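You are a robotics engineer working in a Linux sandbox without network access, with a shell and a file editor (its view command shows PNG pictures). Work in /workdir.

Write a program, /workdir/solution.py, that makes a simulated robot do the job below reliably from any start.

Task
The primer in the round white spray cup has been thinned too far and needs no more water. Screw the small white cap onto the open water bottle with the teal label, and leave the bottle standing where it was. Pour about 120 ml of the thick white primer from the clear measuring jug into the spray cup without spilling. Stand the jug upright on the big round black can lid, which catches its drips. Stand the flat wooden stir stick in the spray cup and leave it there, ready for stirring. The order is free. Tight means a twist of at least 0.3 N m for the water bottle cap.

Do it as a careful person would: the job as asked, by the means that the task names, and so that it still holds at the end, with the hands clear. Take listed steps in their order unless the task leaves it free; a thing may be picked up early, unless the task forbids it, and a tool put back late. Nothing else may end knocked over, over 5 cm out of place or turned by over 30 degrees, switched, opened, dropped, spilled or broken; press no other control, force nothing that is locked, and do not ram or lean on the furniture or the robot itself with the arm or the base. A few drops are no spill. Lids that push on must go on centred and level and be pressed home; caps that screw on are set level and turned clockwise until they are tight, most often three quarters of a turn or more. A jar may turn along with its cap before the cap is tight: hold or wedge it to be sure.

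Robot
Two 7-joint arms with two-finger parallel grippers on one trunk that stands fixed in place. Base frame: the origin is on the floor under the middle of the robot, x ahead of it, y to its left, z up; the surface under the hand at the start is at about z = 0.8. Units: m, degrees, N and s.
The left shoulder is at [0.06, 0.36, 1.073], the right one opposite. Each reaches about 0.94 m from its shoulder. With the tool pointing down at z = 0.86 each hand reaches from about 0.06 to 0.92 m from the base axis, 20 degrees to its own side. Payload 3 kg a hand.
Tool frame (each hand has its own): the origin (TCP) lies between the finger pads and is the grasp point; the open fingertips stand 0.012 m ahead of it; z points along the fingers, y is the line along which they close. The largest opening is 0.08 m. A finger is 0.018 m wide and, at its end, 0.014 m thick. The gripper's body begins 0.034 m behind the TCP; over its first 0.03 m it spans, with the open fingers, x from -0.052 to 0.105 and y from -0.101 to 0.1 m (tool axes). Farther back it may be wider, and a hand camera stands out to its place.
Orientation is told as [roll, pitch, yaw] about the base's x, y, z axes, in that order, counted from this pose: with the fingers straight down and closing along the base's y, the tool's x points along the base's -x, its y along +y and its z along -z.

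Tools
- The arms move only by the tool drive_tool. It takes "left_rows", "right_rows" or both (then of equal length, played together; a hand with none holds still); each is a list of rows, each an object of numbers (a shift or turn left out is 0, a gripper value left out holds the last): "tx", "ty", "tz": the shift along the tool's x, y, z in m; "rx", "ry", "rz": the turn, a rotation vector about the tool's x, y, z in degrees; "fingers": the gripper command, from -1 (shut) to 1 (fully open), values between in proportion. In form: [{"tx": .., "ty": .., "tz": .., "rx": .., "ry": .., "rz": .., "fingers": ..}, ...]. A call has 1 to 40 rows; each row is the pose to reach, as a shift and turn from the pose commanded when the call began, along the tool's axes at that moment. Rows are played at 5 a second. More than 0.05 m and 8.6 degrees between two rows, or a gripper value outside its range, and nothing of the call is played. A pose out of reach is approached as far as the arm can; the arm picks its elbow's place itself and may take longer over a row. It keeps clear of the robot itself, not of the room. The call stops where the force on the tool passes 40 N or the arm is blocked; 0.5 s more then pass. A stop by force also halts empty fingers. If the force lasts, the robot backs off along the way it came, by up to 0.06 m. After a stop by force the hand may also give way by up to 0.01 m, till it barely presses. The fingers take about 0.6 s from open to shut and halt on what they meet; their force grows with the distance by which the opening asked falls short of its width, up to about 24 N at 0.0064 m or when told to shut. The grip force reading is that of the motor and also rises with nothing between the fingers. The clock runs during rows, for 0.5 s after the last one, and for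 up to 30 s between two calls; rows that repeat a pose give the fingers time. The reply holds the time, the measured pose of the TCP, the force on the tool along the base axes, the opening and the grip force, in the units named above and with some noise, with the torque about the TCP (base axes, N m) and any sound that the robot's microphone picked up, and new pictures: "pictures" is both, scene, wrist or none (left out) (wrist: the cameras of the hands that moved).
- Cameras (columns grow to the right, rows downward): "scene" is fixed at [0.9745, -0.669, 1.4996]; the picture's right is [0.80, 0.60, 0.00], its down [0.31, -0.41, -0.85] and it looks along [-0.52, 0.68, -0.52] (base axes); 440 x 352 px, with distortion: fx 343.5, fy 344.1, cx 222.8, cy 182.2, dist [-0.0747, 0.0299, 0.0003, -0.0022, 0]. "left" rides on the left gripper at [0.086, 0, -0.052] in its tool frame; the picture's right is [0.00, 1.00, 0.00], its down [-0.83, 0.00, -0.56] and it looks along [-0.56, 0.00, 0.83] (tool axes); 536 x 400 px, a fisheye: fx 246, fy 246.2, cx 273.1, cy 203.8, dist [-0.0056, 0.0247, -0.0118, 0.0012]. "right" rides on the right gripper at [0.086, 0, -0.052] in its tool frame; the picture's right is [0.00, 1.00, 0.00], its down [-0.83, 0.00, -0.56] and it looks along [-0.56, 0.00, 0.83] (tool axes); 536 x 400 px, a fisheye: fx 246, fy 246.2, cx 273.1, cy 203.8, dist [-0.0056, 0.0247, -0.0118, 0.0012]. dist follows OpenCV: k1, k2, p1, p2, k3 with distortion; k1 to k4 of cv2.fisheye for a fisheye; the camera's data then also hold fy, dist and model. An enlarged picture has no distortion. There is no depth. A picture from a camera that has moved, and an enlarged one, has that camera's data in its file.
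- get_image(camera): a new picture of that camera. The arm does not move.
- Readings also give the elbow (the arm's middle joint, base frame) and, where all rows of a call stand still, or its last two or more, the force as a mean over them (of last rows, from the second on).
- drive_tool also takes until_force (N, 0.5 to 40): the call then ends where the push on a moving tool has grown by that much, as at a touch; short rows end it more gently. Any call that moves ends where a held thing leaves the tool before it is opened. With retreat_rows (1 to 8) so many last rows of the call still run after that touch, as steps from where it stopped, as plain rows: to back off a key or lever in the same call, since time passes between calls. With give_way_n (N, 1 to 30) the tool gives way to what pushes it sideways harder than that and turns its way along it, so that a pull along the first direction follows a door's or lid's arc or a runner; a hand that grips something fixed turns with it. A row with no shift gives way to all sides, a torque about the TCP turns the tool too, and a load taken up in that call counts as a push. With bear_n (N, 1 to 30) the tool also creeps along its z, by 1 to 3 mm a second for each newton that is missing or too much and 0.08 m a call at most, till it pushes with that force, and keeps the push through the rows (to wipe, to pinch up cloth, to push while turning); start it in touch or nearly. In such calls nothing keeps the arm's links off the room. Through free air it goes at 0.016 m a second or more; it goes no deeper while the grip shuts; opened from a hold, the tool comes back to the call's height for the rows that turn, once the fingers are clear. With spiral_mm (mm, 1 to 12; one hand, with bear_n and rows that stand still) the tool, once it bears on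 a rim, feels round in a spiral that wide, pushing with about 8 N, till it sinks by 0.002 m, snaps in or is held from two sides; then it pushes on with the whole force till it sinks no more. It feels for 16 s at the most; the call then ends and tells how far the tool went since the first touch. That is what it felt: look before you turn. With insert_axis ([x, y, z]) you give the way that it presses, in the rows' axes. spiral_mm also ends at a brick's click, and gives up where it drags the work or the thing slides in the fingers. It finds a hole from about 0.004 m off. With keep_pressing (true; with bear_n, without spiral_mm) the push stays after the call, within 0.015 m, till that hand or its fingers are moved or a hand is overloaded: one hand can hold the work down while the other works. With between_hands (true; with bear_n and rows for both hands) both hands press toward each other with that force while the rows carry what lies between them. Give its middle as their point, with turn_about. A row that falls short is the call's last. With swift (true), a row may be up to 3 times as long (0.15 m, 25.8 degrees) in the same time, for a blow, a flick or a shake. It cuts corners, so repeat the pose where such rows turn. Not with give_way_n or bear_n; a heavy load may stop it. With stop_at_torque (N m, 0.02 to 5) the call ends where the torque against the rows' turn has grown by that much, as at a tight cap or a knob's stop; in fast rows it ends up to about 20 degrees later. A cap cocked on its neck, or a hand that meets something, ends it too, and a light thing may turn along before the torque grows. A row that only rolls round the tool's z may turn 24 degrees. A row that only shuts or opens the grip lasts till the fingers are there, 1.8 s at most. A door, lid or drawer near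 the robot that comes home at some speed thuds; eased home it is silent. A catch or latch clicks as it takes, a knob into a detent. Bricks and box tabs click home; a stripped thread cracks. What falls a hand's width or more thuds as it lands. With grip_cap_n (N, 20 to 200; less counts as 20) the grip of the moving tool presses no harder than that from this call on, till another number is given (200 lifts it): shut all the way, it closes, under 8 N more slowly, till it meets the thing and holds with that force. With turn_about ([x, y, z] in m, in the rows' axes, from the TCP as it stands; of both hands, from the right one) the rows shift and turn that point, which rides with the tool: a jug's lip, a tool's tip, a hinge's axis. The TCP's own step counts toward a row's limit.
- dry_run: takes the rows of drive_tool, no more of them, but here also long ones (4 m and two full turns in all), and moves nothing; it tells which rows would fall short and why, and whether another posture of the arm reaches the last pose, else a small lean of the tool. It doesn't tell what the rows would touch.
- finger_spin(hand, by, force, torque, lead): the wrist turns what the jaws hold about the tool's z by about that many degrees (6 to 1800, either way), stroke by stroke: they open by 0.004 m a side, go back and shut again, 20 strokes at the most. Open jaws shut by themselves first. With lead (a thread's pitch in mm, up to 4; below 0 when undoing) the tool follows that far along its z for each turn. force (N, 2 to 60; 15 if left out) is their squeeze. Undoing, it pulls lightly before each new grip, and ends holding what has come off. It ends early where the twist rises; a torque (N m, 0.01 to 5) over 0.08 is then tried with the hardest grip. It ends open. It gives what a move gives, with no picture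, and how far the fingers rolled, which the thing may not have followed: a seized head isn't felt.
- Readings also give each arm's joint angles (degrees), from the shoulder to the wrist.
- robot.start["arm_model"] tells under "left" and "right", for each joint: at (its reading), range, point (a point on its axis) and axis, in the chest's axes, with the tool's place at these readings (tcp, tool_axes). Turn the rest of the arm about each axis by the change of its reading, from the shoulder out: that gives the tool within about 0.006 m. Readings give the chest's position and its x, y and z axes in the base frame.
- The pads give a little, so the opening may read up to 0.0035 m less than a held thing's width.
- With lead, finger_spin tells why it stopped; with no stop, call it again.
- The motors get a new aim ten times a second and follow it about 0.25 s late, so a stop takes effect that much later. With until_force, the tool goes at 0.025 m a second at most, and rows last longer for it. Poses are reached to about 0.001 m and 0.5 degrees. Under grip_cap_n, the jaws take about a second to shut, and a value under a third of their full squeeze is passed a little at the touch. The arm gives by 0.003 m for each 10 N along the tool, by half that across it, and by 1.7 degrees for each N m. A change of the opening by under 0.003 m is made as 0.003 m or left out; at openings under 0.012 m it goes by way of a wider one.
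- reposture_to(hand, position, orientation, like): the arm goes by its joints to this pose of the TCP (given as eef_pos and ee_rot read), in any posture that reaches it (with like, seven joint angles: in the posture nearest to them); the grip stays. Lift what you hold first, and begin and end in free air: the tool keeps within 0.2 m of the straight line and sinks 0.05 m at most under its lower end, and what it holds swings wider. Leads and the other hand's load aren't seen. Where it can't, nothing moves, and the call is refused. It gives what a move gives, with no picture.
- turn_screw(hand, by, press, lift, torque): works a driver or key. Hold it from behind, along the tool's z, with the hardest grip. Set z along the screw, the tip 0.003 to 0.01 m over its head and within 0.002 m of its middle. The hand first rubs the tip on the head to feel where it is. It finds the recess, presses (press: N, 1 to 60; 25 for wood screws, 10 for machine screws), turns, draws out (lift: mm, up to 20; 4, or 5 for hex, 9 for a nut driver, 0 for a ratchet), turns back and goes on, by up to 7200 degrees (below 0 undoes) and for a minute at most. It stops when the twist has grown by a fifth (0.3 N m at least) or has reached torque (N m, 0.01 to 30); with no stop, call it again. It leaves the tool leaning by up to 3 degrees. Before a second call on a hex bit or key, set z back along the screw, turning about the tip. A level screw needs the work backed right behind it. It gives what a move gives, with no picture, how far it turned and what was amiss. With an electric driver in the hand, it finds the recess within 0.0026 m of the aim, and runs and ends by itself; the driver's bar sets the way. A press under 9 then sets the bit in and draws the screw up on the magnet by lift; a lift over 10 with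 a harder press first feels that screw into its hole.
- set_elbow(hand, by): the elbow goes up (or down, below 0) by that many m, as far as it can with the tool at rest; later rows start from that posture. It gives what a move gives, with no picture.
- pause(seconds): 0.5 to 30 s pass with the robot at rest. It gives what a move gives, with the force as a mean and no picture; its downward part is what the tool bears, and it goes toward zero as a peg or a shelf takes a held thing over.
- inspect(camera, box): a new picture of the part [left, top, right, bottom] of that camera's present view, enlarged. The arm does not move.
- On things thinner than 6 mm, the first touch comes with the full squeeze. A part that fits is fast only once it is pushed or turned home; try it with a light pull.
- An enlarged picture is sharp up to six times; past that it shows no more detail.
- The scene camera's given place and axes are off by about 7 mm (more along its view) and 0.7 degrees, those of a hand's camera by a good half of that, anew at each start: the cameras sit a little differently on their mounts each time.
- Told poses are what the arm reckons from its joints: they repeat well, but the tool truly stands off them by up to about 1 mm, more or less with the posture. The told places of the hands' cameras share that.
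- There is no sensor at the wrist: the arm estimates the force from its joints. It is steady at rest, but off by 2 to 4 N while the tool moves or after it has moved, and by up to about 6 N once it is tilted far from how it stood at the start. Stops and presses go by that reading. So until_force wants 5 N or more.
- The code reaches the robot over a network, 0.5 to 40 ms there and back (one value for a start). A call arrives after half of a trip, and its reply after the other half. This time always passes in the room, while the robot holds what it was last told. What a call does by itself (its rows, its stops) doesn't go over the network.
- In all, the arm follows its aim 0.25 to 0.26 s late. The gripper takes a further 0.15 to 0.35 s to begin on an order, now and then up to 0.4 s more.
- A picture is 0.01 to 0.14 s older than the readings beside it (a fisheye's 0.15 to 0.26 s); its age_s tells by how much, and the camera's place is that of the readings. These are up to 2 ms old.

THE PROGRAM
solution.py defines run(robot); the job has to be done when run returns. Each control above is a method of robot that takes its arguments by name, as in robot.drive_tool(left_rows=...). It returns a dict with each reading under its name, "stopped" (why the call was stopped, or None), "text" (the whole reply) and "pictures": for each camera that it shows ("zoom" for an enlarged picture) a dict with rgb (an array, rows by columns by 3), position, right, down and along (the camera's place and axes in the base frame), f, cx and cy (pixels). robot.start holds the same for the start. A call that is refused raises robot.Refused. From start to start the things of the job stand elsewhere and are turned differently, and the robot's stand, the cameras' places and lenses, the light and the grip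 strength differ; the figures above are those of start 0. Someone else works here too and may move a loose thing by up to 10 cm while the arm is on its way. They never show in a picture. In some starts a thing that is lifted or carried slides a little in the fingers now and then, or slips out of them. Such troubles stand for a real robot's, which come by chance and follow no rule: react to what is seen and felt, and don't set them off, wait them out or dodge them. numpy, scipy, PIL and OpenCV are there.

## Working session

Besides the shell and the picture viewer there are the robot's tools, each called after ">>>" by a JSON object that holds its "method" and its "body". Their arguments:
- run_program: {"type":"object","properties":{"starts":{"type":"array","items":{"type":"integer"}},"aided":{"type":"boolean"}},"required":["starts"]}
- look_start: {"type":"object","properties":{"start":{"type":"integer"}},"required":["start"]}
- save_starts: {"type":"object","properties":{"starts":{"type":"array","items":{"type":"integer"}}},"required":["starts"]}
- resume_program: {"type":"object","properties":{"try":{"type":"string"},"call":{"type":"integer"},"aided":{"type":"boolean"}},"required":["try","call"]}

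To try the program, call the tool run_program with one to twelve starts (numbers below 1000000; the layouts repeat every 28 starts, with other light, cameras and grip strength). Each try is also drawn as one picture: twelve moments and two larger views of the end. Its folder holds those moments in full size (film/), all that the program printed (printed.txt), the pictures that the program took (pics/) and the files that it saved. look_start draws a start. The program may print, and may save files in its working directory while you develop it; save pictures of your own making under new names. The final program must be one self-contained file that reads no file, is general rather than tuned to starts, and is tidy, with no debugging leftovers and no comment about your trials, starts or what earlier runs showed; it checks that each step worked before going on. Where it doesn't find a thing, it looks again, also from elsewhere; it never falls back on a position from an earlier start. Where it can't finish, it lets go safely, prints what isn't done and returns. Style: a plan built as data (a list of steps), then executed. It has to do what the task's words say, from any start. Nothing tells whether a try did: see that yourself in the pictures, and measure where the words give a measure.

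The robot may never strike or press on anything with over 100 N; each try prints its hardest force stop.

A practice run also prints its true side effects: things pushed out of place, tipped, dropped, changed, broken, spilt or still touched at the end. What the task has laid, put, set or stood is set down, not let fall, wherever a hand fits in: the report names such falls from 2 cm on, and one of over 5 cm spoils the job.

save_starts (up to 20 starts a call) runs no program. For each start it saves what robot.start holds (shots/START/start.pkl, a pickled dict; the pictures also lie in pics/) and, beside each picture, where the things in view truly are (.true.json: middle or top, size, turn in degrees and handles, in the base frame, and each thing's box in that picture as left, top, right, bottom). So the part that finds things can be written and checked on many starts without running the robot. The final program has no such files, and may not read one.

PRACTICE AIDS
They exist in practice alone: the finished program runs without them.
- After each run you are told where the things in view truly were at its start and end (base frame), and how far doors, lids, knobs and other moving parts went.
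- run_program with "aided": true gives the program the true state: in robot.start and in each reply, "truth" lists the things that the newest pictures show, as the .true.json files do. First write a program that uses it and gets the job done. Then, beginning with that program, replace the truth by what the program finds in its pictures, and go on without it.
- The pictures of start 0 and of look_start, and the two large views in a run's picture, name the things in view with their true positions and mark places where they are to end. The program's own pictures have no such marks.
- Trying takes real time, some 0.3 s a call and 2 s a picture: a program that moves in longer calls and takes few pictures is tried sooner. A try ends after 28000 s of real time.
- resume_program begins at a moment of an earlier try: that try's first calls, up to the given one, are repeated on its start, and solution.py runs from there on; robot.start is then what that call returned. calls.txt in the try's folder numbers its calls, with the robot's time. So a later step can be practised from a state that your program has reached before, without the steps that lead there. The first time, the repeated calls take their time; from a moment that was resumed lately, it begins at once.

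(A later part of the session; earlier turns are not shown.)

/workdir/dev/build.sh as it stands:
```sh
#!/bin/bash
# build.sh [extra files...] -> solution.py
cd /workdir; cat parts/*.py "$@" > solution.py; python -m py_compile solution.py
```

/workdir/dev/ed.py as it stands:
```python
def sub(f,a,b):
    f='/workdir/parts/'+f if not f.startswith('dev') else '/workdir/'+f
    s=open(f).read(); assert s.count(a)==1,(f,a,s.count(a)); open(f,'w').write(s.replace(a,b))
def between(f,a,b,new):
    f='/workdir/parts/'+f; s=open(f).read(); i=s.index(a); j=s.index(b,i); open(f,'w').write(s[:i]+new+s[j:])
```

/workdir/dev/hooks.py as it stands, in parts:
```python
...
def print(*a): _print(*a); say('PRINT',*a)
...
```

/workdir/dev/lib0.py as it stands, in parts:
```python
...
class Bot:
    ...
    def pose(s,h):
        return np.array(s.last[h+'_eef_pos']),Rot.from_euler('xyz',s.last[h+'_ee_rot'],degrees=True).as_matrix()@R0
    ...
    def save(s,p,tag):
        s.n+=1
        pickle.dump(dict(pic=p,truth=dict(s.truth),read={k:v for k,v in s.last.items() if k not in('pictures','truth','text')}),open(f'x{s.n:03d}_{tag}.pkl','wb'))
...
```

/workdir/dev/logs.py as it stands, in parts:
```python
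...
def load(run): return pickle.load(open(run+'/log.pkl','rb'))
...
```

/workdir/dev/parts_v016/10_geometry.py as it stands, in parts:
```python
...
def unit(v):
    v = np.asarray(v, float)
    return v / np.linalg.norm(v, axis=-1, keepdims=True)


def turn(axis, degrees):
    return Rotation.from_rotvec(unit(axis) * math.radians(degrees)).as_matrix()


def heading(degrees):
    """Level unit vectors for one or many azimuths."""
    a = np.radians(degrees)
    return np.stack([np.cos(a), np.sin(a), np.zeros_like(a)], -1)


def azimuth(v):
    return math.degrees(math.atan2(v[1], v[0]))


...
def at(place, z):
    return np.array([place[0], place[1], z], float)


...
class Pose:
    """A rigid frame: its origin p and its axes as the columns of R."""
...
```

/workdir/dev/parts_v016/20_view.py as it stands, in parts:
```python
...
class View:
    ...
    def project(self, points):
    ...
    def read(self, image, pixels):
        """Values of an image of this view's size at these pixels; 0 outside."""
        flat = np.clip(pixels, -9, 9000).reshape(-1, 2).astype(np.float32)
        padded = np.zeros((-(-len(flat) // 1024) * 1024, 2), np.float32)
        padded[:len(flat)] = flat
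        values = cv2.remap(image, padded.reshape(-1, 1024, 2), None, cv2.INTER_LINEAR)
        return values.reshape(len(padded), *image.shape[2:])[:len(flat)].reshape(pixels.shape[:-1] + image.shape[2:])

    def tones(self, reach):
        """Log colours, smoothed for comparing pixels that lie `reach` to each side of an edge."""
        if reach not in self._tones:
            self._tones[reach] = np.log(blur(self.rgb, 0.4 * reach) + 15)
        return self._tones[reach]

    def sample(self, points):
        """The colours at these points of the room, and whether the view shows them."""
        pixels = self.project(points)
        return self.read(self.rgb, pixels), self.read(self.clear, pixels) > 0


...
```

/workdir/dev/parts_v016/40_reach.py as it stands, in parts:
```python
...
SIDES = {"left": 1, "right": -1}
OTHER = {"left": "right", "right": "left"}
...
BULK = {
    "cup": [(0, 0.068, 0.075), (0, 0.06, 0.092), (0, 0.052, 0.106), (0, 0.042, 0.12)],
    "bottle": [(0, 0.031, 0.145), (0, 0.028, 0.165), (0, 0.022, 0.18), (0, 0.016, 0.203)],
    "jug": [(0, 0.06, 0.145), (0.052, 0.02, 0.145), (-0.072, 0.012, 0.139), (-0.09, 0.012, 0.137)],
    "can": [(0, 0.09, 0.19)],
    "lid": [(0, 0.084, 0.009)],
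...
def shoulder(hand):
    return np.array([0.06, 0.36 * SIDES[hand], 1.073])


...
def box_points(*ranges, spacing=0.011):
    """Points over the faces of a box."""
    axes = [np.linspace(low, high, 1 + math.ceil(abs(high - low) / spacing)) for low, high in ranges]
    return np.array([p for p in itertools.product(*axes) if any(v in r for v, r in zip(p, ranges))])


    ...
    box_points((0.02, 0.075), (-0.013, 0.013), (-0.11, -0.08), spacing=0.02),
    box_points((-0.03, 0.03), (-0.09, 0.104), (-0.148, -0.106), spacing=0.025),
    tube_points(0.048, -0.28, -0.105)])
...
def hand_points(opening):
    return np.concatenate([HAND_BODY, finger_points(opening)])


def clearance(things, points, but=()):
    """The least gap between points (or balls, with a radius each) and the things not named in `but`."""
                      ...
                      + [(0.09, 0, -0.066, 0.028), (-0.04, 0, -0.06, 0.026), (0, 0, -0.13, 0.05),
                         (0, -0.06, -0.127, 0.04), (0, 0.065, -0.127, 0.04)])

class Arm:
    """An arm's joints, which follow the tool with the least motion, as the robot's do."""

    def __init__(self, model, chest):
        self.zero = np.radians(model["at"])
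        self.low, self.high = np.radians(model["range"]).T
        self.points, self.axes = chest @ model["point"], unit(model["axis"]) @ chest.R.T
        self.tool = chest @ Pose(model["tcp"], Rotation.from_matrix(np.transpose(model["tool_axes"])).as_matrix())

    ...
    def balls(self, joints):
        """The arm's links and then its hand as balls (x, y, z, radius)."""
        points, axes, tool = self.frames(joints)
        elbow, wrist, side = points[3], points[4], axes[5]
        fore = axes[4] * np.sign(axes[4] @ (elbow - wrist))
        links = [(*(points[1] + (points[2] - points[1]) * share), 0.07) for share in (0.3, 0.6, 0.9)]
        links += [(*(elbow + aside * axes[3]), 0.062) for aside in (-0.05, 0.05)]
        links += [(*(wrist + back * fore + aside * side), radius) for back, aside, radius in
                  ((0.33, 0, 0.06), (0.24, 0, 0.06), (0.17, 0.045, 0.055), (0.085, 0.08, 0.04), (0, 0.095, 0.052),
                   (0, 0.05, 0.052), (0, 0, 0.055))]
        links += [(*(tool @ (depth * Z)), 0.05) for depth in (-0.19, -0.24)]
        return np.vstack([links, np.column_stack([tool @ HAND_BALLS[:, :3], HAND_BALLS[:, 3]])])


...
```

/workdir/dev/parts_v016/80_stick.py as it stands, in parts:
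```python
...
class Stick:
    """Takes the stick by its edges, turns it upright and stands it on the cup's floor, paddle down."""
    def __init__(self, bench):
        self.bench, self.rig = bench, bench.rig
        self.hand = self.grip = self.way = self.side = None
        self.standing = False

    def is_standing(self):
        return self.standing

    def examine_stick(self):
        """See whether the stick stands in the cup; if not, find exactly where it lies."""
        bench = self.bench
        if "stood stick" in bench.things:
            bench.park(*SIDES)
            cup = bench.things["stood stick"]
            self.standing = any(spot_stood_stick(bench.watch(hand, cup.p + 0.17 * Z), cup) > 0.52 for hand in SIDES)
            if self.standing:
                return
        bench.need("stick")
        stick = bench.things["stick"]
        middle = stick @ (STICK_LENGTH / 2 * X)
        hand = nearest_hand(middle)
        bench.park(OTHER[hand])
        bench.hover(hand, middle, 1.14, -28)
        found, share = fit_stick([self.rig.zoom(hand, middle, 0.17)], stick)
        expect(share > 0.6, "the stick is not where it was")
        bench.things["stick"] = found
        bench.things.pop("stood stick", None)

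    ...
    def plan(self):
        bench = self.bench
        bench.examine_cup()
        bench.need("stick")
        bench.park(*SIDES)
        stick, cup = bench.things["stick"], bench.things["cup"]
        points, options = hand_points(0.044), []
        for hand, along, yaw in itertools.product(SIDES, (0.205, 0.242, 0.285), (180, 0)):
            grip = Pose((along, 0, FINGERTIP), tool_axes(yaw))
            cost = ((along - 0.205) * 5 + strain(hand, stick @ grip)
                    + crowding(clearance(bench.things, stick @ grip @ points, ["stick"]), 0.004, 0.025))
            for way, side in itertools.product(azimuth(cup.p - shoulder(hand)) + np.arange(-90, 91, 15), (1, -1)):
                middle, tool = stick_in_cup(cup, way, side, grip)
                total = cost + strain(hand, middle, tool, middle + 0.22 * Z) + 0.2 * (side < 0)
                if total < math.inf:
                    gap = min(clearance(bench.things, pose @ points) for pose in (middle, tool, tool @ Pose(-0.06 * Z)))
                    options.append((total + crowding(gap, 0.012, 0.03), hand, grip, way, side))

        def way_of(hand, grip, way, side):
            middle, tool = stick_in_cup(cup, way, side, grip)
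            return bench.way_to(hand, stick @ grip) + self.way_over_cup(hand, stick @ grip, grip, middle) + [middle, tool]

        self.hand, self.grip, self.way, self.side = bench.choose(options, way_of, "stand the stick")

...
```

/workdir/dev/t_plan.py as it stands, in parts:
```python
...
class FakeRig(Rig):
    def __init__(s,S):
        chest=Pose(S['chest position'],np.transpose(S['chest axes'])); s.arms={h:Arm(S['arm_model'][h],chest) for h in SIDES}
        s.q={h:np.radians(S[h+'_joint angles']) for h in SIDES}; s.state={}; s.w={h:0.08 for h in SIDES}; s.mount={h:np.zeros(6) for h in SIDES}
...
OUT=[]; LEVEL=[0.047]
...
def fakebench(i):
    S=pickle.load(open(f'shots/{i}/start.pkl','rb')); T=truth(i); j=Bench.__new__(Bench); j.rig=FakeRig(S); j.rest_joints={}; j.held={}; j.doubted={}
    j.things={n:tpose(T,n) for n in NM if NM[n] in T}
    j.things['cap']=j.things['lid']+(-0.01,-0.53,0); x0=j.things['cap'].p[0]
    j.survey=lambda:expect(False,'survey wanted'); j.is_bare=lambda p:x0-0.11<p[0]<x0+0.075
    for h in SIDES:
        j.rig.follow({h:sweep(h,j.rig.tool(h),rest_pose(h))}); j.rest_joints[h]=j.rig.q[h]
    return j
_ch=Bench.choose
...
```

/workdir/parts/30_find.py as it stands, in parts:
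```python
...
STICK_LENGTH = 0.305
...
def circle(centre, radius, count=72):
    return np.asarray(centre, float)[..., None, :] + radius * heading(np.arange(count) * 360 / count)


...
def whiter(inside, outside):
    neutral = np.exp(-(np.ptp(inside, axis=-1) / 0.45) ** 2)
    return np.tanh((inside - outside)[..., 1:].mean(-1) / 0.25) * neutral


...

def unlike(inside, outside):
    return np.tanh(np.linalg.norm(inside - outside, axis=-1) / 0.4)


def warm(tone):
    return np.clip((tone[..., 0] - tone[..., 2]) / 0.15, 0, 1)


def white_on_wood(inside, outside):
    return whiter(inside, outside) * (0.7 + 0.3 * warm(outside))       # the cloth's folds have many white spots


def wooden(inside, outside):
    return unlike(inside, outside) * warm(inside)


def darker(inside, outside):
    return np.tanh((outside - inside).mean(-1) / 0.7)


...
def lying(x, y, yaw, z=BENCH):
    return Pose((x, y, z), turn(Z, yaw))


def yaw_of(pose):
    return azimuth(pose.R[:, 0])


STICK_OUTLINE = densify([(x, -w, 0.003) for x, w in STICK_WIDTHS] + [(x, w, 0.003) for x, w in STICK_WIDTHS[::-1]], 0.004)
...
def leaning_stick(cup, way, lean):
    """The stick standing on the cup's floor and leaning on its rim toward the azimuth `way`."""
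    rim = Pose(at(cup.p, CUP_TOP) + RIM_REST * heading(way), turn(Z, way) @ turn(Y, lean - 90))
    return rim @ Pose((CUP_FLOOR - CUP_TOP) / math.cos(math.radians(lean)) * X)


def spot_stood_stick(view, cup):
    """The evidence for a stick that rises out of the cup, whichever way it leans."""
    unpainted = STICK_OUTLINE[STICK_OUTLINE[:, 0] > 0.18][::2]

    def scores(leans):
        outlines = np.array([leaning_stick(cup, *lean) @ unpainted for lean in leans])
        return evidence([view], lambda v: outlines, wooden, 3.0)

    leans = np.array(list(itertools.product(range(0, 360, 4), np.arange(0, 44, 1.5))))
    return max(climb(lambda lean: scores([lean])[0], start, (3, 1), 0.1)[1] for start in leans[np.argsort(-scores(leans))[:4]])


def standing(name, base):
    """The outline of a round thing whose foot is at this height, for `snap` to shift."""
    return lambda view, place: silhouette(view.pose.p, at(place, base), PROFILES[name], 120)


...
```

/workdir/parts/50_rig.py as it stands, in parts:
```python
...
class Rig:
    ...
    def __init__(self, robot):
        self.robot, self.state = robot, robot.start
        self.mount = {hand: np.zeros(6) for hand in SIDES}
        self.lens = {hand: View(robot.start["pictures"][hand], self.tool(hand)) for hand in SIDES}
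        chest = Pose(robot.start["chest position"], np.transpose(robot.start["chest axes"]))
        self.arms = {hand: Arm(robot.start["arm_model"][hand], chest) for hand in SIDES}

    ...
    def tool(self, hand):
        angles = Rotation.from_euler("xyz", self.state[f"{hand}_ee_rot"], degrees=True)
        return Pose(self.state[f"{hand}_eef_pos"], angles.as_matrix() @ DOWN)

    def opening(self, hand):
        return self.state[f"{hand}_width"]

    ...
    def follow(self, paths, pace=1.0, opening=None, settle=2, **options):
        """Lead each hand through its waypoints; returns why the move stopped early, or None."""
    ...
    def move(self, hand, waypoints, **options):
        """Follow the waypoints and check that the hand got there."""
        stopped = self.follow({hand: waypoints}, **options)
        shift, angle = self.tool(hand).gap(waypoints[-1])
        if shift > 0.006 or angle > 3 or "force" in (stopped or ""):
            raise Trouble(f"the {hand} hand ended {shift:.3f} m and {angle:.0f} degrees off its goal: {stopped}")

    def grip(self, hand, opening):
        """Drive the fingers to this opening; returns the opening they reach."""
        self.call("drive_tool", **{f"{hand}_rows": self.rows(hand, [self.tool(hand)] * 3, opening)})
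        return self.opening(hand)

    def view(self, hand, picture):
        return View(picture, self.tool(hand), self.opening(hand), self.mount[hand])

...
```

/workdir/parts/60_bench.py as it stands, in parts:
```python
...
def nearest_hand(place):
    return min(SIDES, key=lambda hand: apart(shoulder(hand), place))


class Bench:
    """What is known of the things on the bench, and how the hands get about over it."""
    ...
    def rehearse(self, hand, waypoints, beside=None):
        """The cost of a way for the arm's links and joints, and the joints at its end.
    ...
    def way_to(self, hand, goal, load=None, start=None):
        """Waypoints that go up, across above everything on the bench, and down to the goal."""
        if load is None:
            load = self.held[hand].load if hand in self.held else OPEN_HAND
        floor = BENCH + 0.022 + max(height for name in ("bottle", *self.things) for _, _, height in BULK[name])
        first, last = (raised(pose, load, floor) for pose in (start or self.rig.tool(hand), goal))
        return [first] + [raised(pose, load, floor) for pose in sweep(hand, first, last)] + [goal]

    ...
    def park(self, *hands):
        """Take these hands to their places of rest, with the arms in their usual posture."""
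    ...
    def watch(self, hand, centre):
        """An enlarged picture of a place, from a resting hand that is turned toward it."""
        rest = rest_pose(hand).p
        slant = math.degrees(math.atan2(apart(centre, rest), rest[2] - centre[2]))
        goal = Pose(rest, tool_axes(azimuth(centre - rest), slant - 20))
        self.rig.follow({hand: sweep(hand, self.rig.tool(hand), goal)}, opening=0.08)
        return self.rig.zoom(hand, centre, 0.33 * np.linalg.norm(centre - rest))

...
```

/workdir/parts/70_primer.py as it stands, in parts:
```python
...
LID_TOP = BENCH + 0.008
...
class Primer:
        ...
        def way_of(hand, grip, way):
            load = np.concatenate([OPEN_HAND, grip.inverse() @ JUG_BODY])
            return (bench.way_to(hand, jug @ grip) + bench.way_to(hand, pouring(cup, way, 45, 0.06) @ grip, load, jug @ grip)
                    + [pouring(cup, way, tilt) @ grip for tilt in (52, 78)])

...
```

View /workdir/dev/v.png

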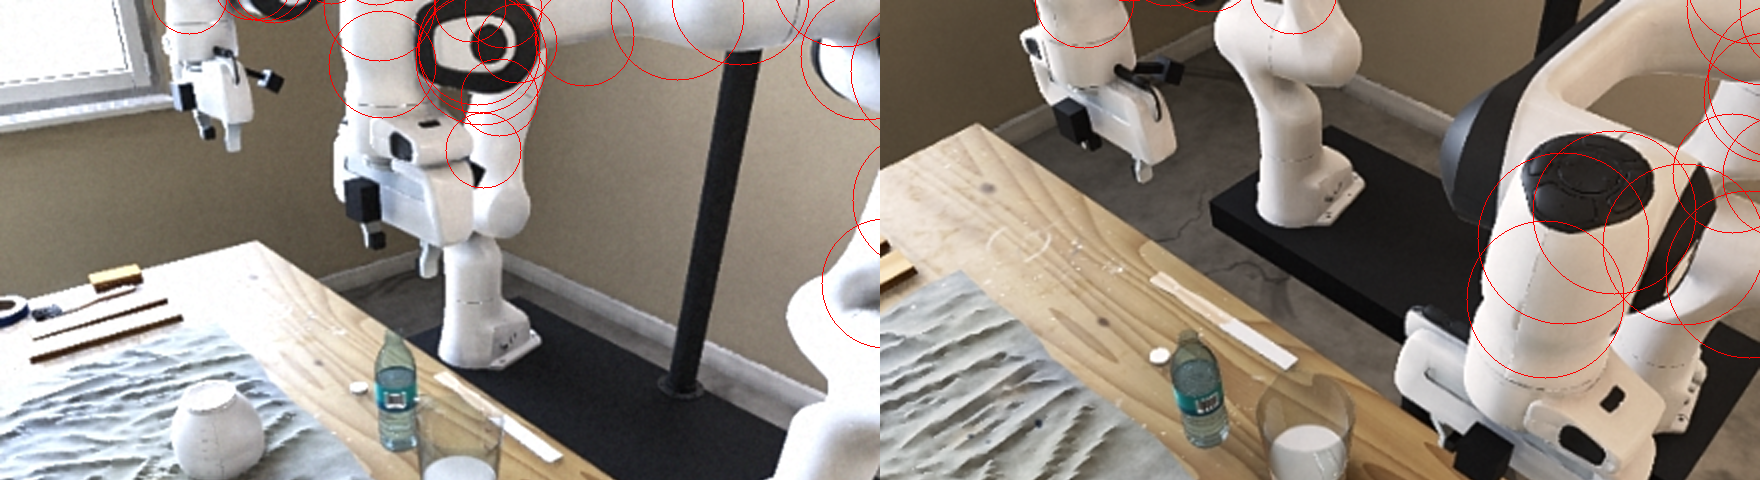

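```bash
cd /workdir; python - <<'E'
exec(open('/workdir/dev/ed.py').read())
f='40_reach.py'
sub(f,'''    def __init__(self, model, chest):
        self.zero = np.radians(model["at"])
''','''    def __init__(self, hand, model, chest):
        self.inward, self.zero = -SIDES[hand], np.radians(model["at"])
''')
sub(f,'elbow, wrist, side = points[3], points[4], axes[5]','elbow, wrist, side = points[3], points[4], self.inward * axes[5]       # the forearm bulges on its inner side')
sub(f,'box_points((-0.03, 0.03), (-0.09, 0.104), (-0.148, -0.106), spacing=0.025)','box_points((-0.03, 0.03), (-0.104, 0.104), (-0.148, -0.106), spacing=0.025)')
sub(f,'(0, -0.06, -0.127, 0.04), (0, 0.065','(0, -0.065, -0.127, 0.04), (0, 0.065')
sub('50_rig.py','Arm(robot.start["arm_model"][hand], chest)','Arm(hand, robot.start["arm_model"][hand], chest)')
sub('50_rig.py','if shift > 0.006 or angle > 3 or "force" in (stopped or ""):','if shift > 0.006 or angle > 3 or (stopped and f"{OTHER[hand]} hand" not in stopped):')
between('30_find.py','def spot_stood_stick','def standing(','''def spot_stood_stick(before, after, cup):
    """The evidence that a stick rises out of the cup, at any lean, in the later of two views from one place."""
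    def change(points):
        old, new = (view.read(view.tones(2), view.project(points)) for view in (before, after))
        return np.tanh(np.linalg.norm(new - old, axis=-1) / 0.2) * (after.sample(points)[1] & before.sample(points)[1])

    spine = np.linspace(0.17, STICK_LENGTH - 0.005, 20)[:, None] * X
    spines = np.array([leaning_stick(cup, way, lean) @ spine for way in range(0, 360, 3) for lean in range(44)])
    aside = 0.03 * unit(np.cross(cup.p - after.pose.p, Z))
    return (change(spines) - np.maximum(change(spines + aside), change(spines - aside))).mean(-1).max()


''')
between('30_find.py','def wooden(','def darker(','')
between('30_find.py','def unlike(','def warm(','')
f='80_stick.py'
sub(f,'''        self.standing = False

    def is_standing(self):
        return self.standing
''','''        self.empty_cup, self.standing = None, False

    def is_standing(self):
        return self.standing

    def watch_cup(self, cup):
        self.bench.park(*SIDES)
        return self.bench.watch(nearest_hand(cup.p), cup.p + 0.17 * Z)
''')
sub(f,'''            bench.park(*SIDES)
            cup = bench.things["stood stick"]
            self.standing = any(spot_stood_stick(bench.watch(hand, cup.p + 0.17 * Z), cup) > 0.52 for hand in SIDES)
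''','''            cup = bench.things["stood stick"]
            self.standing = spot_stood_stick(self.empty_cup, self.watch_cup(cup), cup) > 0.3
''')
sub(f,'''        bench.park(*SIDES)
        stick, cup = bench.things["stick"], bench.things["cup"]
        points, options = hand_points(0.044), []
''','''        stick, cup = bench.things["stick"], bench.things["cup"]
        self.empty_cup = self.watch_cup(cup)
        points, options = hand_points(0.044), []
''')
E
grep -n "unlike\|wooden\|warm" parts/*.py; sed -i "s/Arm(S\['arm_model'\]\[h\],chest)/Arm(h,S['arm_model'][h],chest)/" dev/*.py; cat dev/t_plan.py | sed -n 12,70p | cut -c1-220
```

```text
parts/30_find.py:80:def warm(tone):
parts/30_find.py:85:    return whiter(inside, outside) * (0.7 + 0.3 * warm(outside))       # the cloth's folds have many white spots
    def follow(s,paths,pace=1,opening=None,settle=2,**o):
        for h,w in paths.items():
            for p in paced(s.tool(h),w):
                q=s.arms[h].track(s.q[h],p)
                if q is None: OUT.append('SHORT '+sys._getframe(1).f_code.co_name+'<'+sys._getframe(2).f_code.co_name); return 'short'
                s.q[h]=q
    def call(s,name,**a):
        if name=='reposture_to': s.q[a['hand']]=np.radians(a['like'])
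        if name=='finger_spin': CAPPED.append(1)
        if 'spiral_mm' in a: s.follow({'right':[s.tool('right')+0.004*Z]})
        return {'stopped':'torque asked','fingers rolled':250}
    def grip(s,h,o): return {'take_jug':0.005}.get(sys._getframe(2).f_code.co_name,0.029 if o==0 else 0.054)
    def look(s,h): pass
    def zoom(s,*a): pass
def say(*a): pass
OUT=[]; LEVEL=[0.047]
fit_round=lambda v,n,g:(g,0 if g.p[2]>0.9 and not CAPPED else 1); CAPPED=[]; refit=lambda v,n,g:(g,1); fit_primer=lambda v,g:(g.p,LEVEL[0],1); fit_neck=lambda v,g,s=0:(g,1); fit_stick=lambda v,g:(g,1); fit_held_cap=lambd
fit_cup=lambda v,g:(g,1); fit_held_stick=lambda v,g:(g,1); spot_stood_stick=lambda v,c:1
def fakebench(i):
    S=pickle.load(open(f'shots/{i}/start.pkl','rb')); T=truth(i); j=Bench.__new__(Bench); j.rig=FakeRig(S); j.rest_joints={}; j.held={}; j.doubted={}
    j.things={n:tpose(T,n) for n in NM if NM[n] in T}
    j.things['cap']=j.things['lid']+(-0.01,-0.53,0); x0=j.things['cap'].p[0]
    j.survey=lambda:expect(False,'survey wanted'); j.is_bare=lambda p:x0-0.11<p[0]<x0+0.075
    for h in SIDES:
        j.rig.follow({h:sweep(h,j.rig.tool(h),rest_pose(h))}); j.rest_joints[h]=j.rig.q[h]
    return j
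_ch=Bench.choose
def choose(self,options,way_of,what,then=()):
    t0=time.time(); o=_ch(self,options,way_of,what,then); c=[x[0] for x in options if all(a is b or np.isscalar(a) and a==b for a,b in zip(x[1:],o))][0]
    r=self.rehearse(o[0],way_of(*o))[0]
    if 'look' not in what: OUT.append('%s[%s] %.1f+%.1f'%(what[-7:],o[0][0],c,r)+(' a%.3f s%d'%(o[1].p[0],o[3]) if 'stick' in what else ' l%d'%o[2] if 'the cap' in what else ' %s'%o[2].p[:2].round(2) if 'free' in what el
    return o
Bench.choose=choose
if __name__=='__main__':
  for i in map(int,sys.argv[1:]):
    j=fakebench(i); OUT.clear(); CAPPED.clear(); t0=time.time()
    fit_spout=lambda v,f:(yaw_of(j.things['jug']),1)
    plan=make_plan(j)
    for step in plan[:1]+plan[2:]:
        if os.environ.get('CAP') and step is not plan[2]:
            j.things['jug']=j.things['lid']; continue
        try:
            for a in [step.look,*step.actions,step.look]: a()
        except Trouble as e:
            OUT.append('FAIL '+a.__name__+' '+str(e)); j.held={}
            for h in SIDES: j.rig.q[h]=j.rest_joints[h]
    print(i,' | '.join(OUT),'%.0fs'%(time.time()-t0),flush=True)
```

```bash
cd /workdir; python - <<'E'
exec(open('/workdir/dev/ed.py').read())
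between('30_find.py','def warm(','def darker(','''def white_on_wood(inside, outside):
    warm = np.clip((outside[..., 0] - outside[..., 2]) / 0.15, 0, 1)
    return whiter(inside, outside) * (0.7 + 0.3 * warm)       # the cloth's folds have many white spots


''')
sub('dev/t_plan.py','spot_stood_stick=lambda v,c:1','spot_stood_stick=lambda a,v,c:1\nprint_=print\ndef print(*a,**k):\n    if "holds" not in str(a[0]): print_(*a,**k)')
E
(python dev/t_plan.py $(seq 0 13) > dev/p0.txt 2>&1 &  python dev/t_plan.py $(seq 14 27) > dev/p1.txt 2>&1; wait); cat dev/p0.txt dev/p1.txt | cut -c1-210
```

```text
0 pour[l] 1.6+0.0 | the lid[l] 0.0+0.0 | the cap[r] 4.4+0.9 l-25 | e place[r] 1.0+0.5 [ 0.51 -0.1 ] | the cap[r] 0.0+0.0 l0 |  bottle[l] 0.5+0.0 | e stick[l] 0.0+0.0 a0.205 s1 5s
1 pour[r] 0.6+0.0 | the lid[r] 0.7+0.0 | the cap[r] 0.3+0.2 l0 |  bottle[l] 0.0+0.5 | e stick[r] 0.0+0.0 a0.205 s1 4s
2 pour[r] 1.2+0.0 | the lid[r] 0.0+0.0 | the cap[r] 4.6+0.9 l-8 | e place[r] 0.5+0.7 [ 0.41 -0.4 ] | the cap[r] 0.0+0.2 l0 |  bottle[l] 0.0+0.6 | e stick[r] 0.4+0.2 a0.285 s1 5s
3 pour[l] 0.5+0.0 | the lid[l] 0.0+0.0 | the cap[r] 0.1+0.0 l0 |  bottle[l] 0.5+0.2 | e stick[l] 0.4+0.0 a0.242 s-1 3s
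4 pour[r] 0.5+0.0 | the lid[r] 0.2+0.0 | the cap[r] 0.1+0.5 l0 |  bottle[l] 0.0+0.0 | e stick[l] 0.4+0.0 a0.285 s1 5s
5 pour[l] 0.5+0.0 | the lid[l] 0.0+0.0 | the cap[r] 4.1+0.3 l-25 | e place[r] 0.3+0.0 [ 0.41 -0.42] | the cap[r] 0.3+0.7 l0 |  bottle[l] 0.9+0.0 | e stick[l] 1.3+0.4 a0.205 s1 6s
6 pour[l] 0.9+0.0 | the lid[l] 0.0+0.0 | the cap[r] 0.1+0.0 l0 |  bottle[l] 0.5+0.0 | e stick[r] 0.4+0.0 a0.285 s1 4s
7 pour[r] 0.8+0.0 | the lid[r] 0.1+0.0 | the cap[r] 4.7+0.1 l15 | e place[r] 0.5+0.0 [ 0.42 -0.46] | the cap[r] 0.0+0.0 l0 |  bottle[l] 0.8+0.0 | e stick[l] 0.4+0.0 a0.242 s1 5s
8 pour[l] 0.7+0.0 | the lid[l] 0.0+0.0 | the cap[r] 0.0+0.0 l0 |  bottle[l] 0.1+0.9 | e stick[l] 0.4+0.0 a0.285 s1 4s
9 pour[l] 0.7+0.0 | the lid[l] 0.0+0.0 | the cap[r] 0.1+0.6 l0 |  bottle[l] 0.0+0.9 | e stick[l] 0.0+0.3 a0.205 s1 5s
10 pour[l] 0.5+0.0 | the lid[l] 0.0+0.0 | the cap[r] 0.5+0.4 l0 |  bottle[l] 0.2+0.3 | e stick[l] 0.0+0.0 a0.205 s1 4s
11 pour[r] 0.7+0.0 | the lid[r] 0.0+0.0 | the cap[r] 0.2+0.8 l0 |  bottle[l] 0.8+0.0 | e stick[r] 0.4+0.1 a0.285 s1 4s
12 pour[l] 0.5+0.0 | the lid[l] 0.0+0.0 | the cap[r] 0.2+0.0 l0 |  bottle[l] 0.9+0.0 | e stick[l] 0.0+0.2 a0.205 s1 3s
13 pour[l] 1.0+0.0 | the lid[l] 0.1+0.0 | the cap[r] 0.1+0.3 l0 |  bottle[l] 0.8+0.0 | e stick[r] 0.4+0.0 a0.242 s-1 4s
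14 pour[r] 2.0+0.0 | the lid[r] 0.1+0.0 | the cap[r] 0.3+0.4 l0 |  bottle[l] 0.1+0.5 | e stick[r] 0.1+0.0 a0.205 s1 3s
15 pour[r] 1.0+0.0 | the lid[r] 0.4+0.0 | the cap[r] 4.0+0.3 l-25 | e place[r] 0.4+0.0 [ 0.5  -0.08] | the cap[r] 0.0+0.1 l0 |  bottle[l] 0.0+0.6 | e stick[l] 0.0+0.0 a0.205 s1 6s
16 pour[r] 1.1+0.0 | the lid[r] 0.0+0.0 | the cap[r] 0.6+0.9 l0 |  bottle[l] 0.0+1.1 | e stick[r] 1.0+0.0 a0.242 s-1 3s
17 pour[l] 0.5+0.0 | the lid[l] 0.0+0.0 | the cap[l] 5.1+0.9 l-25 | e place[l] 1.3+0.4 [0.43 0.04] | the cap[r] 0.0+0.2 l0 |  bottle[l] 0.0+0.0 | e stick[r] 0.0+0.0 a0.205 s1 5s
18 pour[r] 0.5+0.0 | the lid[r] 0.1+0.0 | the cap[r] 0.0+0.7 l0 |  bottle[l] 0.7+0.0 | e stick[l] 0.4+0.0 a0.285 s1 4s
19 pour[l] 0.5+0.0 | the lid[l] 0.0+0.0 | the cap[l] 4.4+0.0 l15 | e place[l] 0.4+0.0 [ 0.47 -0.18] | the cap[r] 0.0+0.0 l0 |  bottle[l] 0.4+0.0 | e stick[l] 0.0+0.0 a0.205 s1 5s
20 pour[l] 0.5+0.0 | the lid[l] 0.0+0.0 | the cap[l] 4.2+0.0 l15 | e place[l] 0.8+0.0 [ 0.41 -0.35] | the cap[r] 0.0+0.2 l0 |  bottle[l] 0.5+0.0 | e stick[r] 0.0+0.1 a0.205 s1 6s
21 pour[l] 1.8+0.0 | the lid[l] 0.0+0.0 | the cap[r] 0.1+0.0 l0 |  bottle[l] 0.8+0.0 | e stick[r] 0.2+0.0 a0.205 s1 2s
22 pour[l] 0.6+0.0 | the lid[l] 0.1+0.0 | the cap[r] 0.1+0.0 l0 |  bottle[l] 0.7+0.0 | e stick[l] 0.2+0.0 a0.242 s1 4s
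23 pour[l] 0.7+0.0 | the lid[l] 0.0+0.0 | the cap[r] 0.2+0.0 l0 |  bottle[l] 0.9+0.0 | e stick[l] 0.0+0.0 a0.205 s1 3s
24 pour[l] 0.9+0.0 | the lid[l] 0.1+0.0 | the cap[r] 4.5+0.8 l-25 | e place[r] 1.0+0.4 [ 0.46 -0.05] | the cap[r] 0.0+0.2 l0 |  bottle[l] 0.0+0.1 | e stick[l] 0.0+0.2 a0.205 s1 5s
25 pour[r] 0.9+0.0 | the lid[r] 0.0+0.0 | the cap[r] 4.3+0.7 l8 | e place[r] 0.4+0.2 [ 0.49 -0.42] | the cap[r] 0.0+0.0 l0 |  bottle[l] 0.0+0.9 | e stick[r] 0.4+0.0 a0.242 s-1 5s
26 pour[r] 1.1+0.0 | the lid[r] 0.3+0.0 | the cap[r] 0.1+0.0 l0 |  bottle[l] 0.0+0.5 | e stick[r] 0.4+0.2 a0.285 s1 4s
27 pour[l] 1.2+0.0 | the lid[l] 0.0+0.0 | the cap[r] 0.8+0.6 l0 |  bottle[l] 0.6+0.3 | e stick[l] 0.0+0.0 a0.205 s1 3s
```

```bash
cd /workdir; cat > dev/x_stick.py <<'E'

def run(robot):
    bench=Bench(robot); rig=bench.rig; st=Stick(bench)
    st.examine_stick(); st.plan(); hand=st.hand
    grasp=bench.things["stick"]@st.grip
    print(hand,grasp.p.round(3),st.grip.p.round(3))
    rig.move(hand,bench.way_to(hand,grasp+0.03*Z),opening=0.044)
    rig.move(hand,[grasp+0.004*Z],pace=0.15,until_force=8)
    s=rig.follow({hand:[grasp+-0.004*Z]},pace=0.035,until_force=6)
    print('touch',rig.tool(hand).p[2],rig.state[hand+'_ft_force'],(s or '')[:40])
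    for dz in (0,0,0.0007,0.0014,0.002,0,0):
        rig.move(hand,[grasp+0.004*Z],pace=0.15,opening=0.044)
        rig.follow({hand:[grasp+dz*Z]},pace=0.035,until_force=8)
        w=rig.grip(hand,0); z=rig.tool(hand).p[2]; t=rig.tool(hand)
        s=rig.follow({hand:[t+0.012*Z]},pace=0.25,settle=6)
        tr=[x for x in rig.state.get('truth',[]) if x['name']=='stir stick']
        print('dz %.4f z %.4f w %.4f -> %.4f'%(dz,z,w,rig.opening(hand)),(s or '')[-75:-45],[(x['centre'],x['tilt']) for x in tr])
        if rig.opening(hand)>0.02: rig.follow({hand:[t]},pace=0.1)
        rig.grip(hand,0.044)
E
dev/build.sh dev/x_stick.py
```

```text
(no output)
```

>>> {"method": "run_program", "body": {"starts": [102,93,96,105], "aided": true}}

```text
start 102: the program ran to its end; ended at 107 s after 52 calls; force stops 0; side effects: none; picture: runs/018_start102/film.png
truly, at the start (base frame, m): water bottle middle [0.397, -0.136, 0.899], turned 12.0 degrees; measuring jug middle [0.41, 0.015, 0.872], turned -90.0 degrees; spray cup middle [0.634, -0.271, 0.86], turned 139.0 degrees; primer can lid middle [0.38, 0.23, 0.804], turned -90.0 degrees; stir stick middle [0.232, -0.102, 0.802], turned 88.0 degrees; water bottle cap middle [0.37, -0.3, 0.805], turned -90.0 degrees; paint can key middle [0.784, 0.171, 0.803], turned -51.0 degrees
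truly, at the end (base frame, m): water bottle middle [0.397, -0.136, 0.899], turned 12.0 degrees; measuring jug middle [0.41, 0.015, 0.872], turned -90.0 degrees; spray cup middle [0.634, -0.271, 0.86], turned 139.0 degrees; primer can lid middle [0.38, 0.23, 0.804], turned -90.0 degrees; stir stick middle [0.242, -0.174, 0.802], turned 88.0 degrees; water bottle cap middle [0.37, -0.3, 0.805], turned -90.0 degrees
left [ 0.23  -0.193  0.813] [0.242 0.    0.013]
touch 0.8162 [-1.8, -0.6, 1.7] stopped in row 2 (left hand): the force 
dz 0.0000 z 0.8165 w 0.0000 -> 0.0000  [([0.267, -0.172, 0.802], 0)]
dz 0.0000 z 0.8161 w 0.0000 -> 0.0000  [([0.267, -0.173, 0.802], 0)]
dz 0.0007 z 0.8166 w 0.0000 -> 0.0000  [([0.267, -0.173, 0.802], 0)]
dz 0.0014 z 0.8159 w 0.0000 -> 0.0000  [([0.254, -0.173, 0.802], 0)]
dz 0.0020 z 0.8161 w 0.0000 -> 0.0000  [([0.243, -0.173, 0.802], 0)]
dz 0.0000 z 0.8162 w 0.0000 -> 0.0000  [([0.242, -0.173, 0.802], 0)]
dz 0.0000 z 0.8164 w 0.0000 -> 0.0000  [([0.242, -0.174, 0.802], 0)]

start 93: the program ran to its end; ended at 122 s after 59 calls; force stops 2, the hardest at 48 N; side effects: none; picture: runs/018_start93/film.png
truly, at the start (base frame, m): water bottle middle [0.387, -0.363, 0.899], turned -91.0 degrees; measuring jug middle [0.41, 0.065, 0.872], turned -90.0 degrees; spray cup middle [0.729, 0.004, 0.86], turned -80.0 degrees; primer can lid middle [0.38, 0.28, 0.804], turned -90.0 degrees; stir stick middle [0.254, -0.071, 0.802], turned -86.0 degrees; water bottle cap middle [0.37, -0.25, 0.805], turned -90.0 degrees
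truly, at the end (base frame, m): water bottle middle [0.387, -0.363, 0.899], turned -91.0 degrees; measuring jug middle [0.41, 0.065, 0.872], turned -90.0 degrees; spray cup middle [0.729, 0.004, 0.86], turned -80.0 degrees; primer can lid middle [0.38, 0.28, 0.804], turned -90.0 degrees; stir stick middle [0.255, -0.074, 0.802], turned -85.0 degrees; water bottle cap middle [0.37, -0.25, 0.805], turned -90.0 degrees
truly, parts that move: gun battery latch turns from 0 (shut) to 45 (open) degrees: -0 at the start, -0 to -0 on the way, -0 at the end
left [ 0.25  -0.018  0.813] [0.205 0.    0.013]
touch 0.8125 [2.3, -0.7, 0.0] stopped in row 6 (left hand): the force 
dz 0.0000 z 0.8133 w 0.0270 -> 0.0270  [([0.255, -0.071, 0.814], 0)]
dz 0.0000 z 0.8126 w 0.0346 -> 0.0346  [([0.255, -0.072, 0.802], 0)]
dz 0.0007 z 0.8135 w 0.0270 -> 0.0270  [([0.254, -0.071, 0.813], 0)]
dz 0.0014 z 0.8140 w 0.0270 -> 0.0270  [([0.254, -0.071, 0.814], 0)]
dz 0.0020 z 0.8163 w 0.0000 -> 0.0000  [([0.258, -0.073, 0.802], 0)]
dz 0.0000 z 0.8130 w 0.0270 -> 0.0270  [([0.255, -0.073, 0.813], 0)]
dz 0.0000 z 0.8129 w 0.0270 -> 0.0270  [([0.255, -0.074, 0.814], 0)]

start 96: the program crashed; ended at 44 s after 13 calls; force stops 0; side effects: none; picture: runs/018_start96/film.png
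truly, at the start (base frame, m): water bottle middle [0.513, -0.024, 0.899], turned 78.0 degrees; measuring jug middle [0.518, 0.155, 0.872], turned -102.0 degrees; spray cup middle [0.724, 0.257, 0.86], turned -153.0 degrees; primer can lid middle [0.53, 0.38, 0.804], turned -90.0 degrees; stir stick middle [0.42, 0.05, 0.802], turned -90.0 degrees; water bottle cap middle [0.52, -0.15, 0.805], turned -90.0 degrees
truly, at the end (base frame, m): water bottle middle [0.513, -0.024, 0.899], turned 78.0 degrees; measuring jug middle [0.518, 0.155, 0.872], turned -102.0 degrees; spray cup middle [0.724, 0.257, 0.86], turned -153.0 degrees; primer can lid middle [0.53, 0.38, 0.804], turned -90.0 degrees; stir stick middle [0.42, 0.05, 0.802], turned -90.0 degrees
Traceback (most recent call last):
  File "solution.py", line 1644, in run
    st.examine_stick(); st.plan(); hand=st.hand
                        ~~~~~~~^^
  File "solution.py", line 1568, in plan
    self.hand, self.grip, self.way, self.side = bench.choose(options, way_of, "stand the stick")
                                                ~~~~~~~~~~~~^^^^^^^^^^^^^^^^^^^^^^^^^^^^^^^^^^^^
  File "solution.py", line 983, in choose
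    raise Trouble(f"no hand finds a way to {what}")
<run_path>.Trouble: no hand finds a way to stand the stick

start 105: the program ran to its end; ended at 120 s after 57 calls; force stops 0; side effects: none; picture: runs/018_start105/film.png
truly, at the start (base frame, m): water bottle middle [0.619, -0.373, 0.899], turned 57.0 degrees; measuring jug middle [0.574, 0.032, 0.872], turned -92.0 degrees; spray cup middle [0.859, 0.008, 0.86], turned -149.0 degrees; primer can lid middle [0.58, 0.28, 0.804], turned -90.0 degrees; stir stick middle [0.447, -0.19, 0.802], turned 86.0 degrees; water bottle cap middle [0.57, -0.25, 0.805], turned -90.0 degrees
truly, at the end (base frame, m): water bottle middle [0.619, -0.373, 0.899], turned 57.0 degrees; measuring jug middle [0.574, 0.032, 0.872], turned -92.0 degrees; spray cup middle [0.859, 0.008, 0.86], turned -149.0 degrees; primer can lid middle [0.58, 0.28, 0.804], turned -90.0 degrees; stir stick middle [0.443, -0.252, 0.802], turned 85.0 degrees; water bottle cap middle [0.57, -0.25, 0.805], turned -90.0 degrees
right [ 0.44  -0.279  0.813] [0.242 0.    0.013]
touch 0.8156 [0.5, 0.5, 0.5] stopped in row 5 (right hand): the force
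dz 0.0000 z 0.8156 w 0.0000 -> 0.0000  [([0.451, -0.252, 0.802], 0)]
dz 0.0000 z 0.8155 w 0.0000 -> 0.0000  [([0.45, -0.252, 0.802], 0)]
dz 0.0007 z 0.8129 w 0.0268 -> 0.0268  [([0.443, -0.251, 0.814], 0)]
dz 0.0014 z 0.8145 w 0.0268 -> 0.0000 ): the held thing left the too [([0.446, -0.252, 0.802], 0)]
dz 0.0020 z 0.8140 w 0.0268 -> 0.0268  [([0.443, -0.251, 0.814], 0)]
dz 0.0000 z 0.8130 w 0.0268 -> 0.0268  [([0.443, -0.251, 0.814], 0)]
dz 0.0000 z 0.8128 w 0.0268 -> 0.0268  [([0.443, -0.252, 0.814], 0)]
```

```bash
cd /workdir; sed -n 17,60p runs/018_start93/calls.txt | cut -c1-230
```

```text
17 57.0 s drive_tool
18 58.7 s drive_tool
19 59.9 s drive_tool
20 61.4 s drive_tool
21 62.9 s drive_tool
22 65.0 s drive_tool
23 66.6 s drive_tool
24 68.1 s drive_tool
25 69.2 s drive_tool
26 70.8 s drive_tool
27 71.8 s drive_tool
28 73.9 s drive_tool
29 75.4 s drive_tool
30 76.9 s drive_tool
31 78.1 s drive_tool
32 79.6 s drive_tool
33 81.3 s drive_tool
34 83.5 s drive_tool
35 85.0 s drive_tool
36 86.5 s drive_tool
37 87.7 s drive_tool
38 89.2 s drive_tool
39 90.7 s drive_tool
40 92.8 s drive_tool
41 94.4 s drive_tool
42 95.7 s drive_tool
43 96.8 s drive_tool
44 98.2 s drive_tool
45 99.3 s drive_tool
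46 101.5 s drive_tool
47 103.0 s drive_tool
48 104.3 s drive_tool
49 105.8 s drive_tool
50 107.4 s drive_tool
51 109.5 s drive_tool
52 111.0 s drive_tool
53 112.4 s drive_tool
54 113.5 s drive_tool
55 115.0 s drive_tool
56 116.6 s drive_tool
57 118.7 s drive_tool
58 120.2 s drive_tool
59 121.8 s drive_tool
```

```bash
cd /workdir; cat > dev/t_b.py <<'E'
exec(open('/workdir/dev/t_plan.py').read().split("if __name__=='__main__':\n  for i in map")[0])
j=fakebench(12); st=Stick(j); print({k:v.p.round(3) for k,v in j.things.items()})
def ch(self,options,way_of,what,then=()):
    if 'stick' not in what: return _ch(self,options,way_of,what,then)
    import collections
    C=collections.defaultdict(list)
    for o in options:
        if o[0]<math.inf:
            w=way_of(*o[1:]); k=[i for i in range(len(w)) if w[i].p[2]<0.82][0]
            C[(o[1],round(o[2].p[0],3),round(azimuth(-o[2].R[:,0])))].append((o[0],self.rehearse(o[1],w[:k+1])[0],self.rehearse(o[1],w)[0]))
    for k,v in C.items(): print(k,len(v),np.min(v,0).round(2))
    return _ch(self,options,way_of,what,then)
Bench.choose=ch
st.examine_stick(); st.plan(); print(OUT)
E
python dev/t_b.py 2>&1 | tail -20 | cut -c1-250
```

```text
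{'cup': array([0.724, 0.257, 0.8  ]), 'jug': array([0.521, 0.169, 0.8  ]), 'cap': array([ 0.52, -0.15,  0.8 ]), 'lid': array([0.53, 0.38, 0.8 ]), 'bottle': array([ 0.513, -0.024,  0.8  ]), 'stick': array([ 0.42 , -0.102,  0.8  ])}
Traceback (most recent call last):
  File "/workdir/dev/t_b.py", line 14, in <module>
    st.examine_stick(); st.plan(); print(OUT)
                        ~~~~~~~^^
  File "/workdir/parts/80_stick.py", line 81, in plan
    self.hand, self.grip, self.way, self.side = bench.choose(options, way_of, "stand the stick")
                                                ~~~~~~~~~~~~^^^^^^^^^^^^^^^^^^^^^^^^^^^^^^^^^^^^
  File "/workdir/dev/t_b.py", line 12, in ch
    return _ch(self,options,way_of,what,then)
  File "/workdir/parts/60_bench.py", line 89, in choose
    raise Trouble(f"no hand finds a way to {what}")
Trouble: no hand finds a way to stand the stick
```

```bash
cd /workdir; grep -H "MOVED stick" runs/01[2-6]_*/log.txt | cut -c1-140 | grep " t0$" | head -20; cat > dev/t_mc.py <<'E'
exec(open('/workdir/dev/t_plan.py').read().split("if __name__=='__main__':\n  for i in map")[0])
for i in map(int,sys.argv[1:]):
    rng=np.random.default_rng(i); res=[]
    while len(res)<6:
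        j=fakebench(i); OUT.clear(); T=j.things; cap=T.pop('cap'); T['jug']=Pose(at(T['lid'].p,LID_TOP),turn(Z,rng.uniform(90,200)))
        s=T['stick']; mid=s@(0.1525*X)+rng.uniform(0.05,0.1)*heading(rng.uniform(0,360)); yaw=yaw_of(s)+rng.uniform(-20,20)
        T['stick']=lying(mid[0],mid[1],yaw)@Pose(-0.1525*X); pts=T['stick']@STICK_OUTLINE
        if pts[:,0].min()<T['lid'].p[0]-0.18 or clearance(T,pts,['stick'])<0.01: continue
        st=Stick(j)
        try:
            for a in (st.examine_stick,st.plan,st.take_stick,st.stand_stick): a()
            res.append('ok')
        except Trouble as e: res.append('FAIL(%s gap %.3f %s)'%(a.__name__,clearance(T,pts,['stick']),str(e)[:22]))
    print(i,*res,flush=True)
E
(python dev/t_mc.py $(seq 0 13) > dev/p0.txt 2>&1 &  python dev/t_mc.py $(seq 14 27) > dev/p1.txt 2>&1; wait); cat dev/p0.txt dev/p1.txt | grep -v "^[0-9]* ok ok ok ok ok ok" | cut -c1-210
```

```text
runs/012_start19/log.txt:  MOVED stick [0.37, -0.1, 0.802] y-90.0 -> [0.37, -0.187, 0.802] y-90.0 t0
runs/014_start30/log.txt:  MOVED stick [0.27, -0.05, 0.802] y-90.0 -> [0.306, 0.038, 0.802] y-90.0 t0
runs/014_start30/log.txt:  MOVED stick [0.306, 0.038, 0.802] y-90.0 -> [0.308, 0.042, 0.802] y-91.0 t0
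runs/016_start71/log.txt:  MOVED stick [0.37, 0.0, 0.802] y-90.0 -> [0.409, -0.044, 0.802] y-90.0 t0
runs/016_start76/log.txt:  MOVED stick [0.261, 0.049, 0.802] y76.0 -> [0.326, 0.081, 0.802] y77.0 t0
0 ok ok FAIL(plan gap 0.025 no hand finds a way to) ok FAIL(plan gap 0.044 no hand finds a way to) ok
13 FAIL(plan gap 0.070 no hand finds a way to) FAIL(plan gap 0.083 no hand finds a way to) ok ok ok ok
16 ok FAIL(plan gap 0.012 no hand finds a way to) FAIL(plan gap 0.023 no hand finds a way to) ok FAIL(plan gap 0.014 no hand finds a way to) ok
17 ok ok ok ok ok FAIL(plan gap 0.072 no hand finds a way to)
18 ok FAIL(plan gap 0.084 no hand finds a way to) ok ok FAIL(plan gap 0.078 no hand finds a way to) ok
22 FAIL(plan gap 0.072 no hand finds a way to) ok FAIL(plan gap 0.061 no hand finds a way to) ok ok ok
26 ok ok ok FAIL(plan gap 0.044 no hand finds a way to) ok FAIL(plan gap 0.036 no hand finds a way to)
```

```bash
cd /workdir; python - <<'E'
exec(open('/workdir/dev/ed.py').read())
sub('80_stick.py','(0.205, 0.242, 0.285), (180, 0))','(0.17, 0.187, 0.205, 0.242, 0.285), (180, 0))')
sub('80_stick.py','cost = ((along - 0.205) * 5 +','cost = (max(5 * (along - 0.205), 25 * (0.205 - along)) +')
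sub('dev/t_mc.py',"        except Trouble as e: res.append('FAIL(%s gap %.3f %s)'%(a.__name__,clearance(T,pts,['stick']),str(e)[:22]))",
"""        except Trouble as e:
            res.append('FAIL(%s gap %.3f)'%(a.__name__,clearance(T,pts,['stick']))); FAILS.append({k:(v.p,v.R) for k,v in T.items()})""")
sub('dev/t_mc.py',"for i in map(int,sys.argv[1:]):","FAILS=[]\nfor i in map(int,sys.argv[1:]):")
open('dev/t_mc.py','a').write("pickle.dump(FAILS,open('dev/fails%s.pkl'%sys.argv[1],'wb'))\n")
E
(python dev/t_mc.py 0 13 16 17 > dev/p0.txt 2>&1 &  python dev/t_mc.py 18 22 26 > dev/p1.txt 2>&1; wait); cat dev/p0.txt dev/p1.txt | cut -c1-210; cat > dev/t_b.py <<'E'
exec(open('/workdir/dev/load.py').read())
F=pickle.load(open('dev/fails0.pkl','rb'))+pickle.load(open('dev/fails18.pkl','rb')); ims=[]
for T in F:
    im=np.full((340,400,3),255,np.uint8); px=lambda p:(int(200-p[1]*350),int(340-p[0]*350))
    for k,v in T.items():
        P=Pose(*v)
        for o,r,h in BULK[k]: cv2.circle(im,px(P@(o*X)),int(r*350),(200,0,0) if k=='stick' and o>0.2 else (0,0,0),1)
    for h in SIDES: cv2.circle(im,px(shoulder(h)),20,(0,0,255),1)
    ims.append(cv2.copyMakeBorder(im,1,1,1,1,0))
while len(ims)%4: ims.append(ims[0]*0)
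Image.fromarray(np.vstack([np.hstack(ims[i:i+4]) for i in range(0,len(ims),4)])).save('dev/v.png')
E
python dev/t_b.py
```

```text
0 ok ok ok ok ok ok
13 ok FAIL(plan gap 0.083) ok ok ok ok
16 ok FAIL(plan gap 0.012) ok ok FAIL(plan gap 0.014) ok
17 ok ok ok ok ok FAIL(plan gap 0.072)
18 ok ok ok ok FAIL(plan gap 0.078) ok
22 FAIL(plan gap 0.072) ok ok ok ok ok
26 ok ok ok FAIL(plan gap 0.044) ok FAIL(plan gap 0.036)
```

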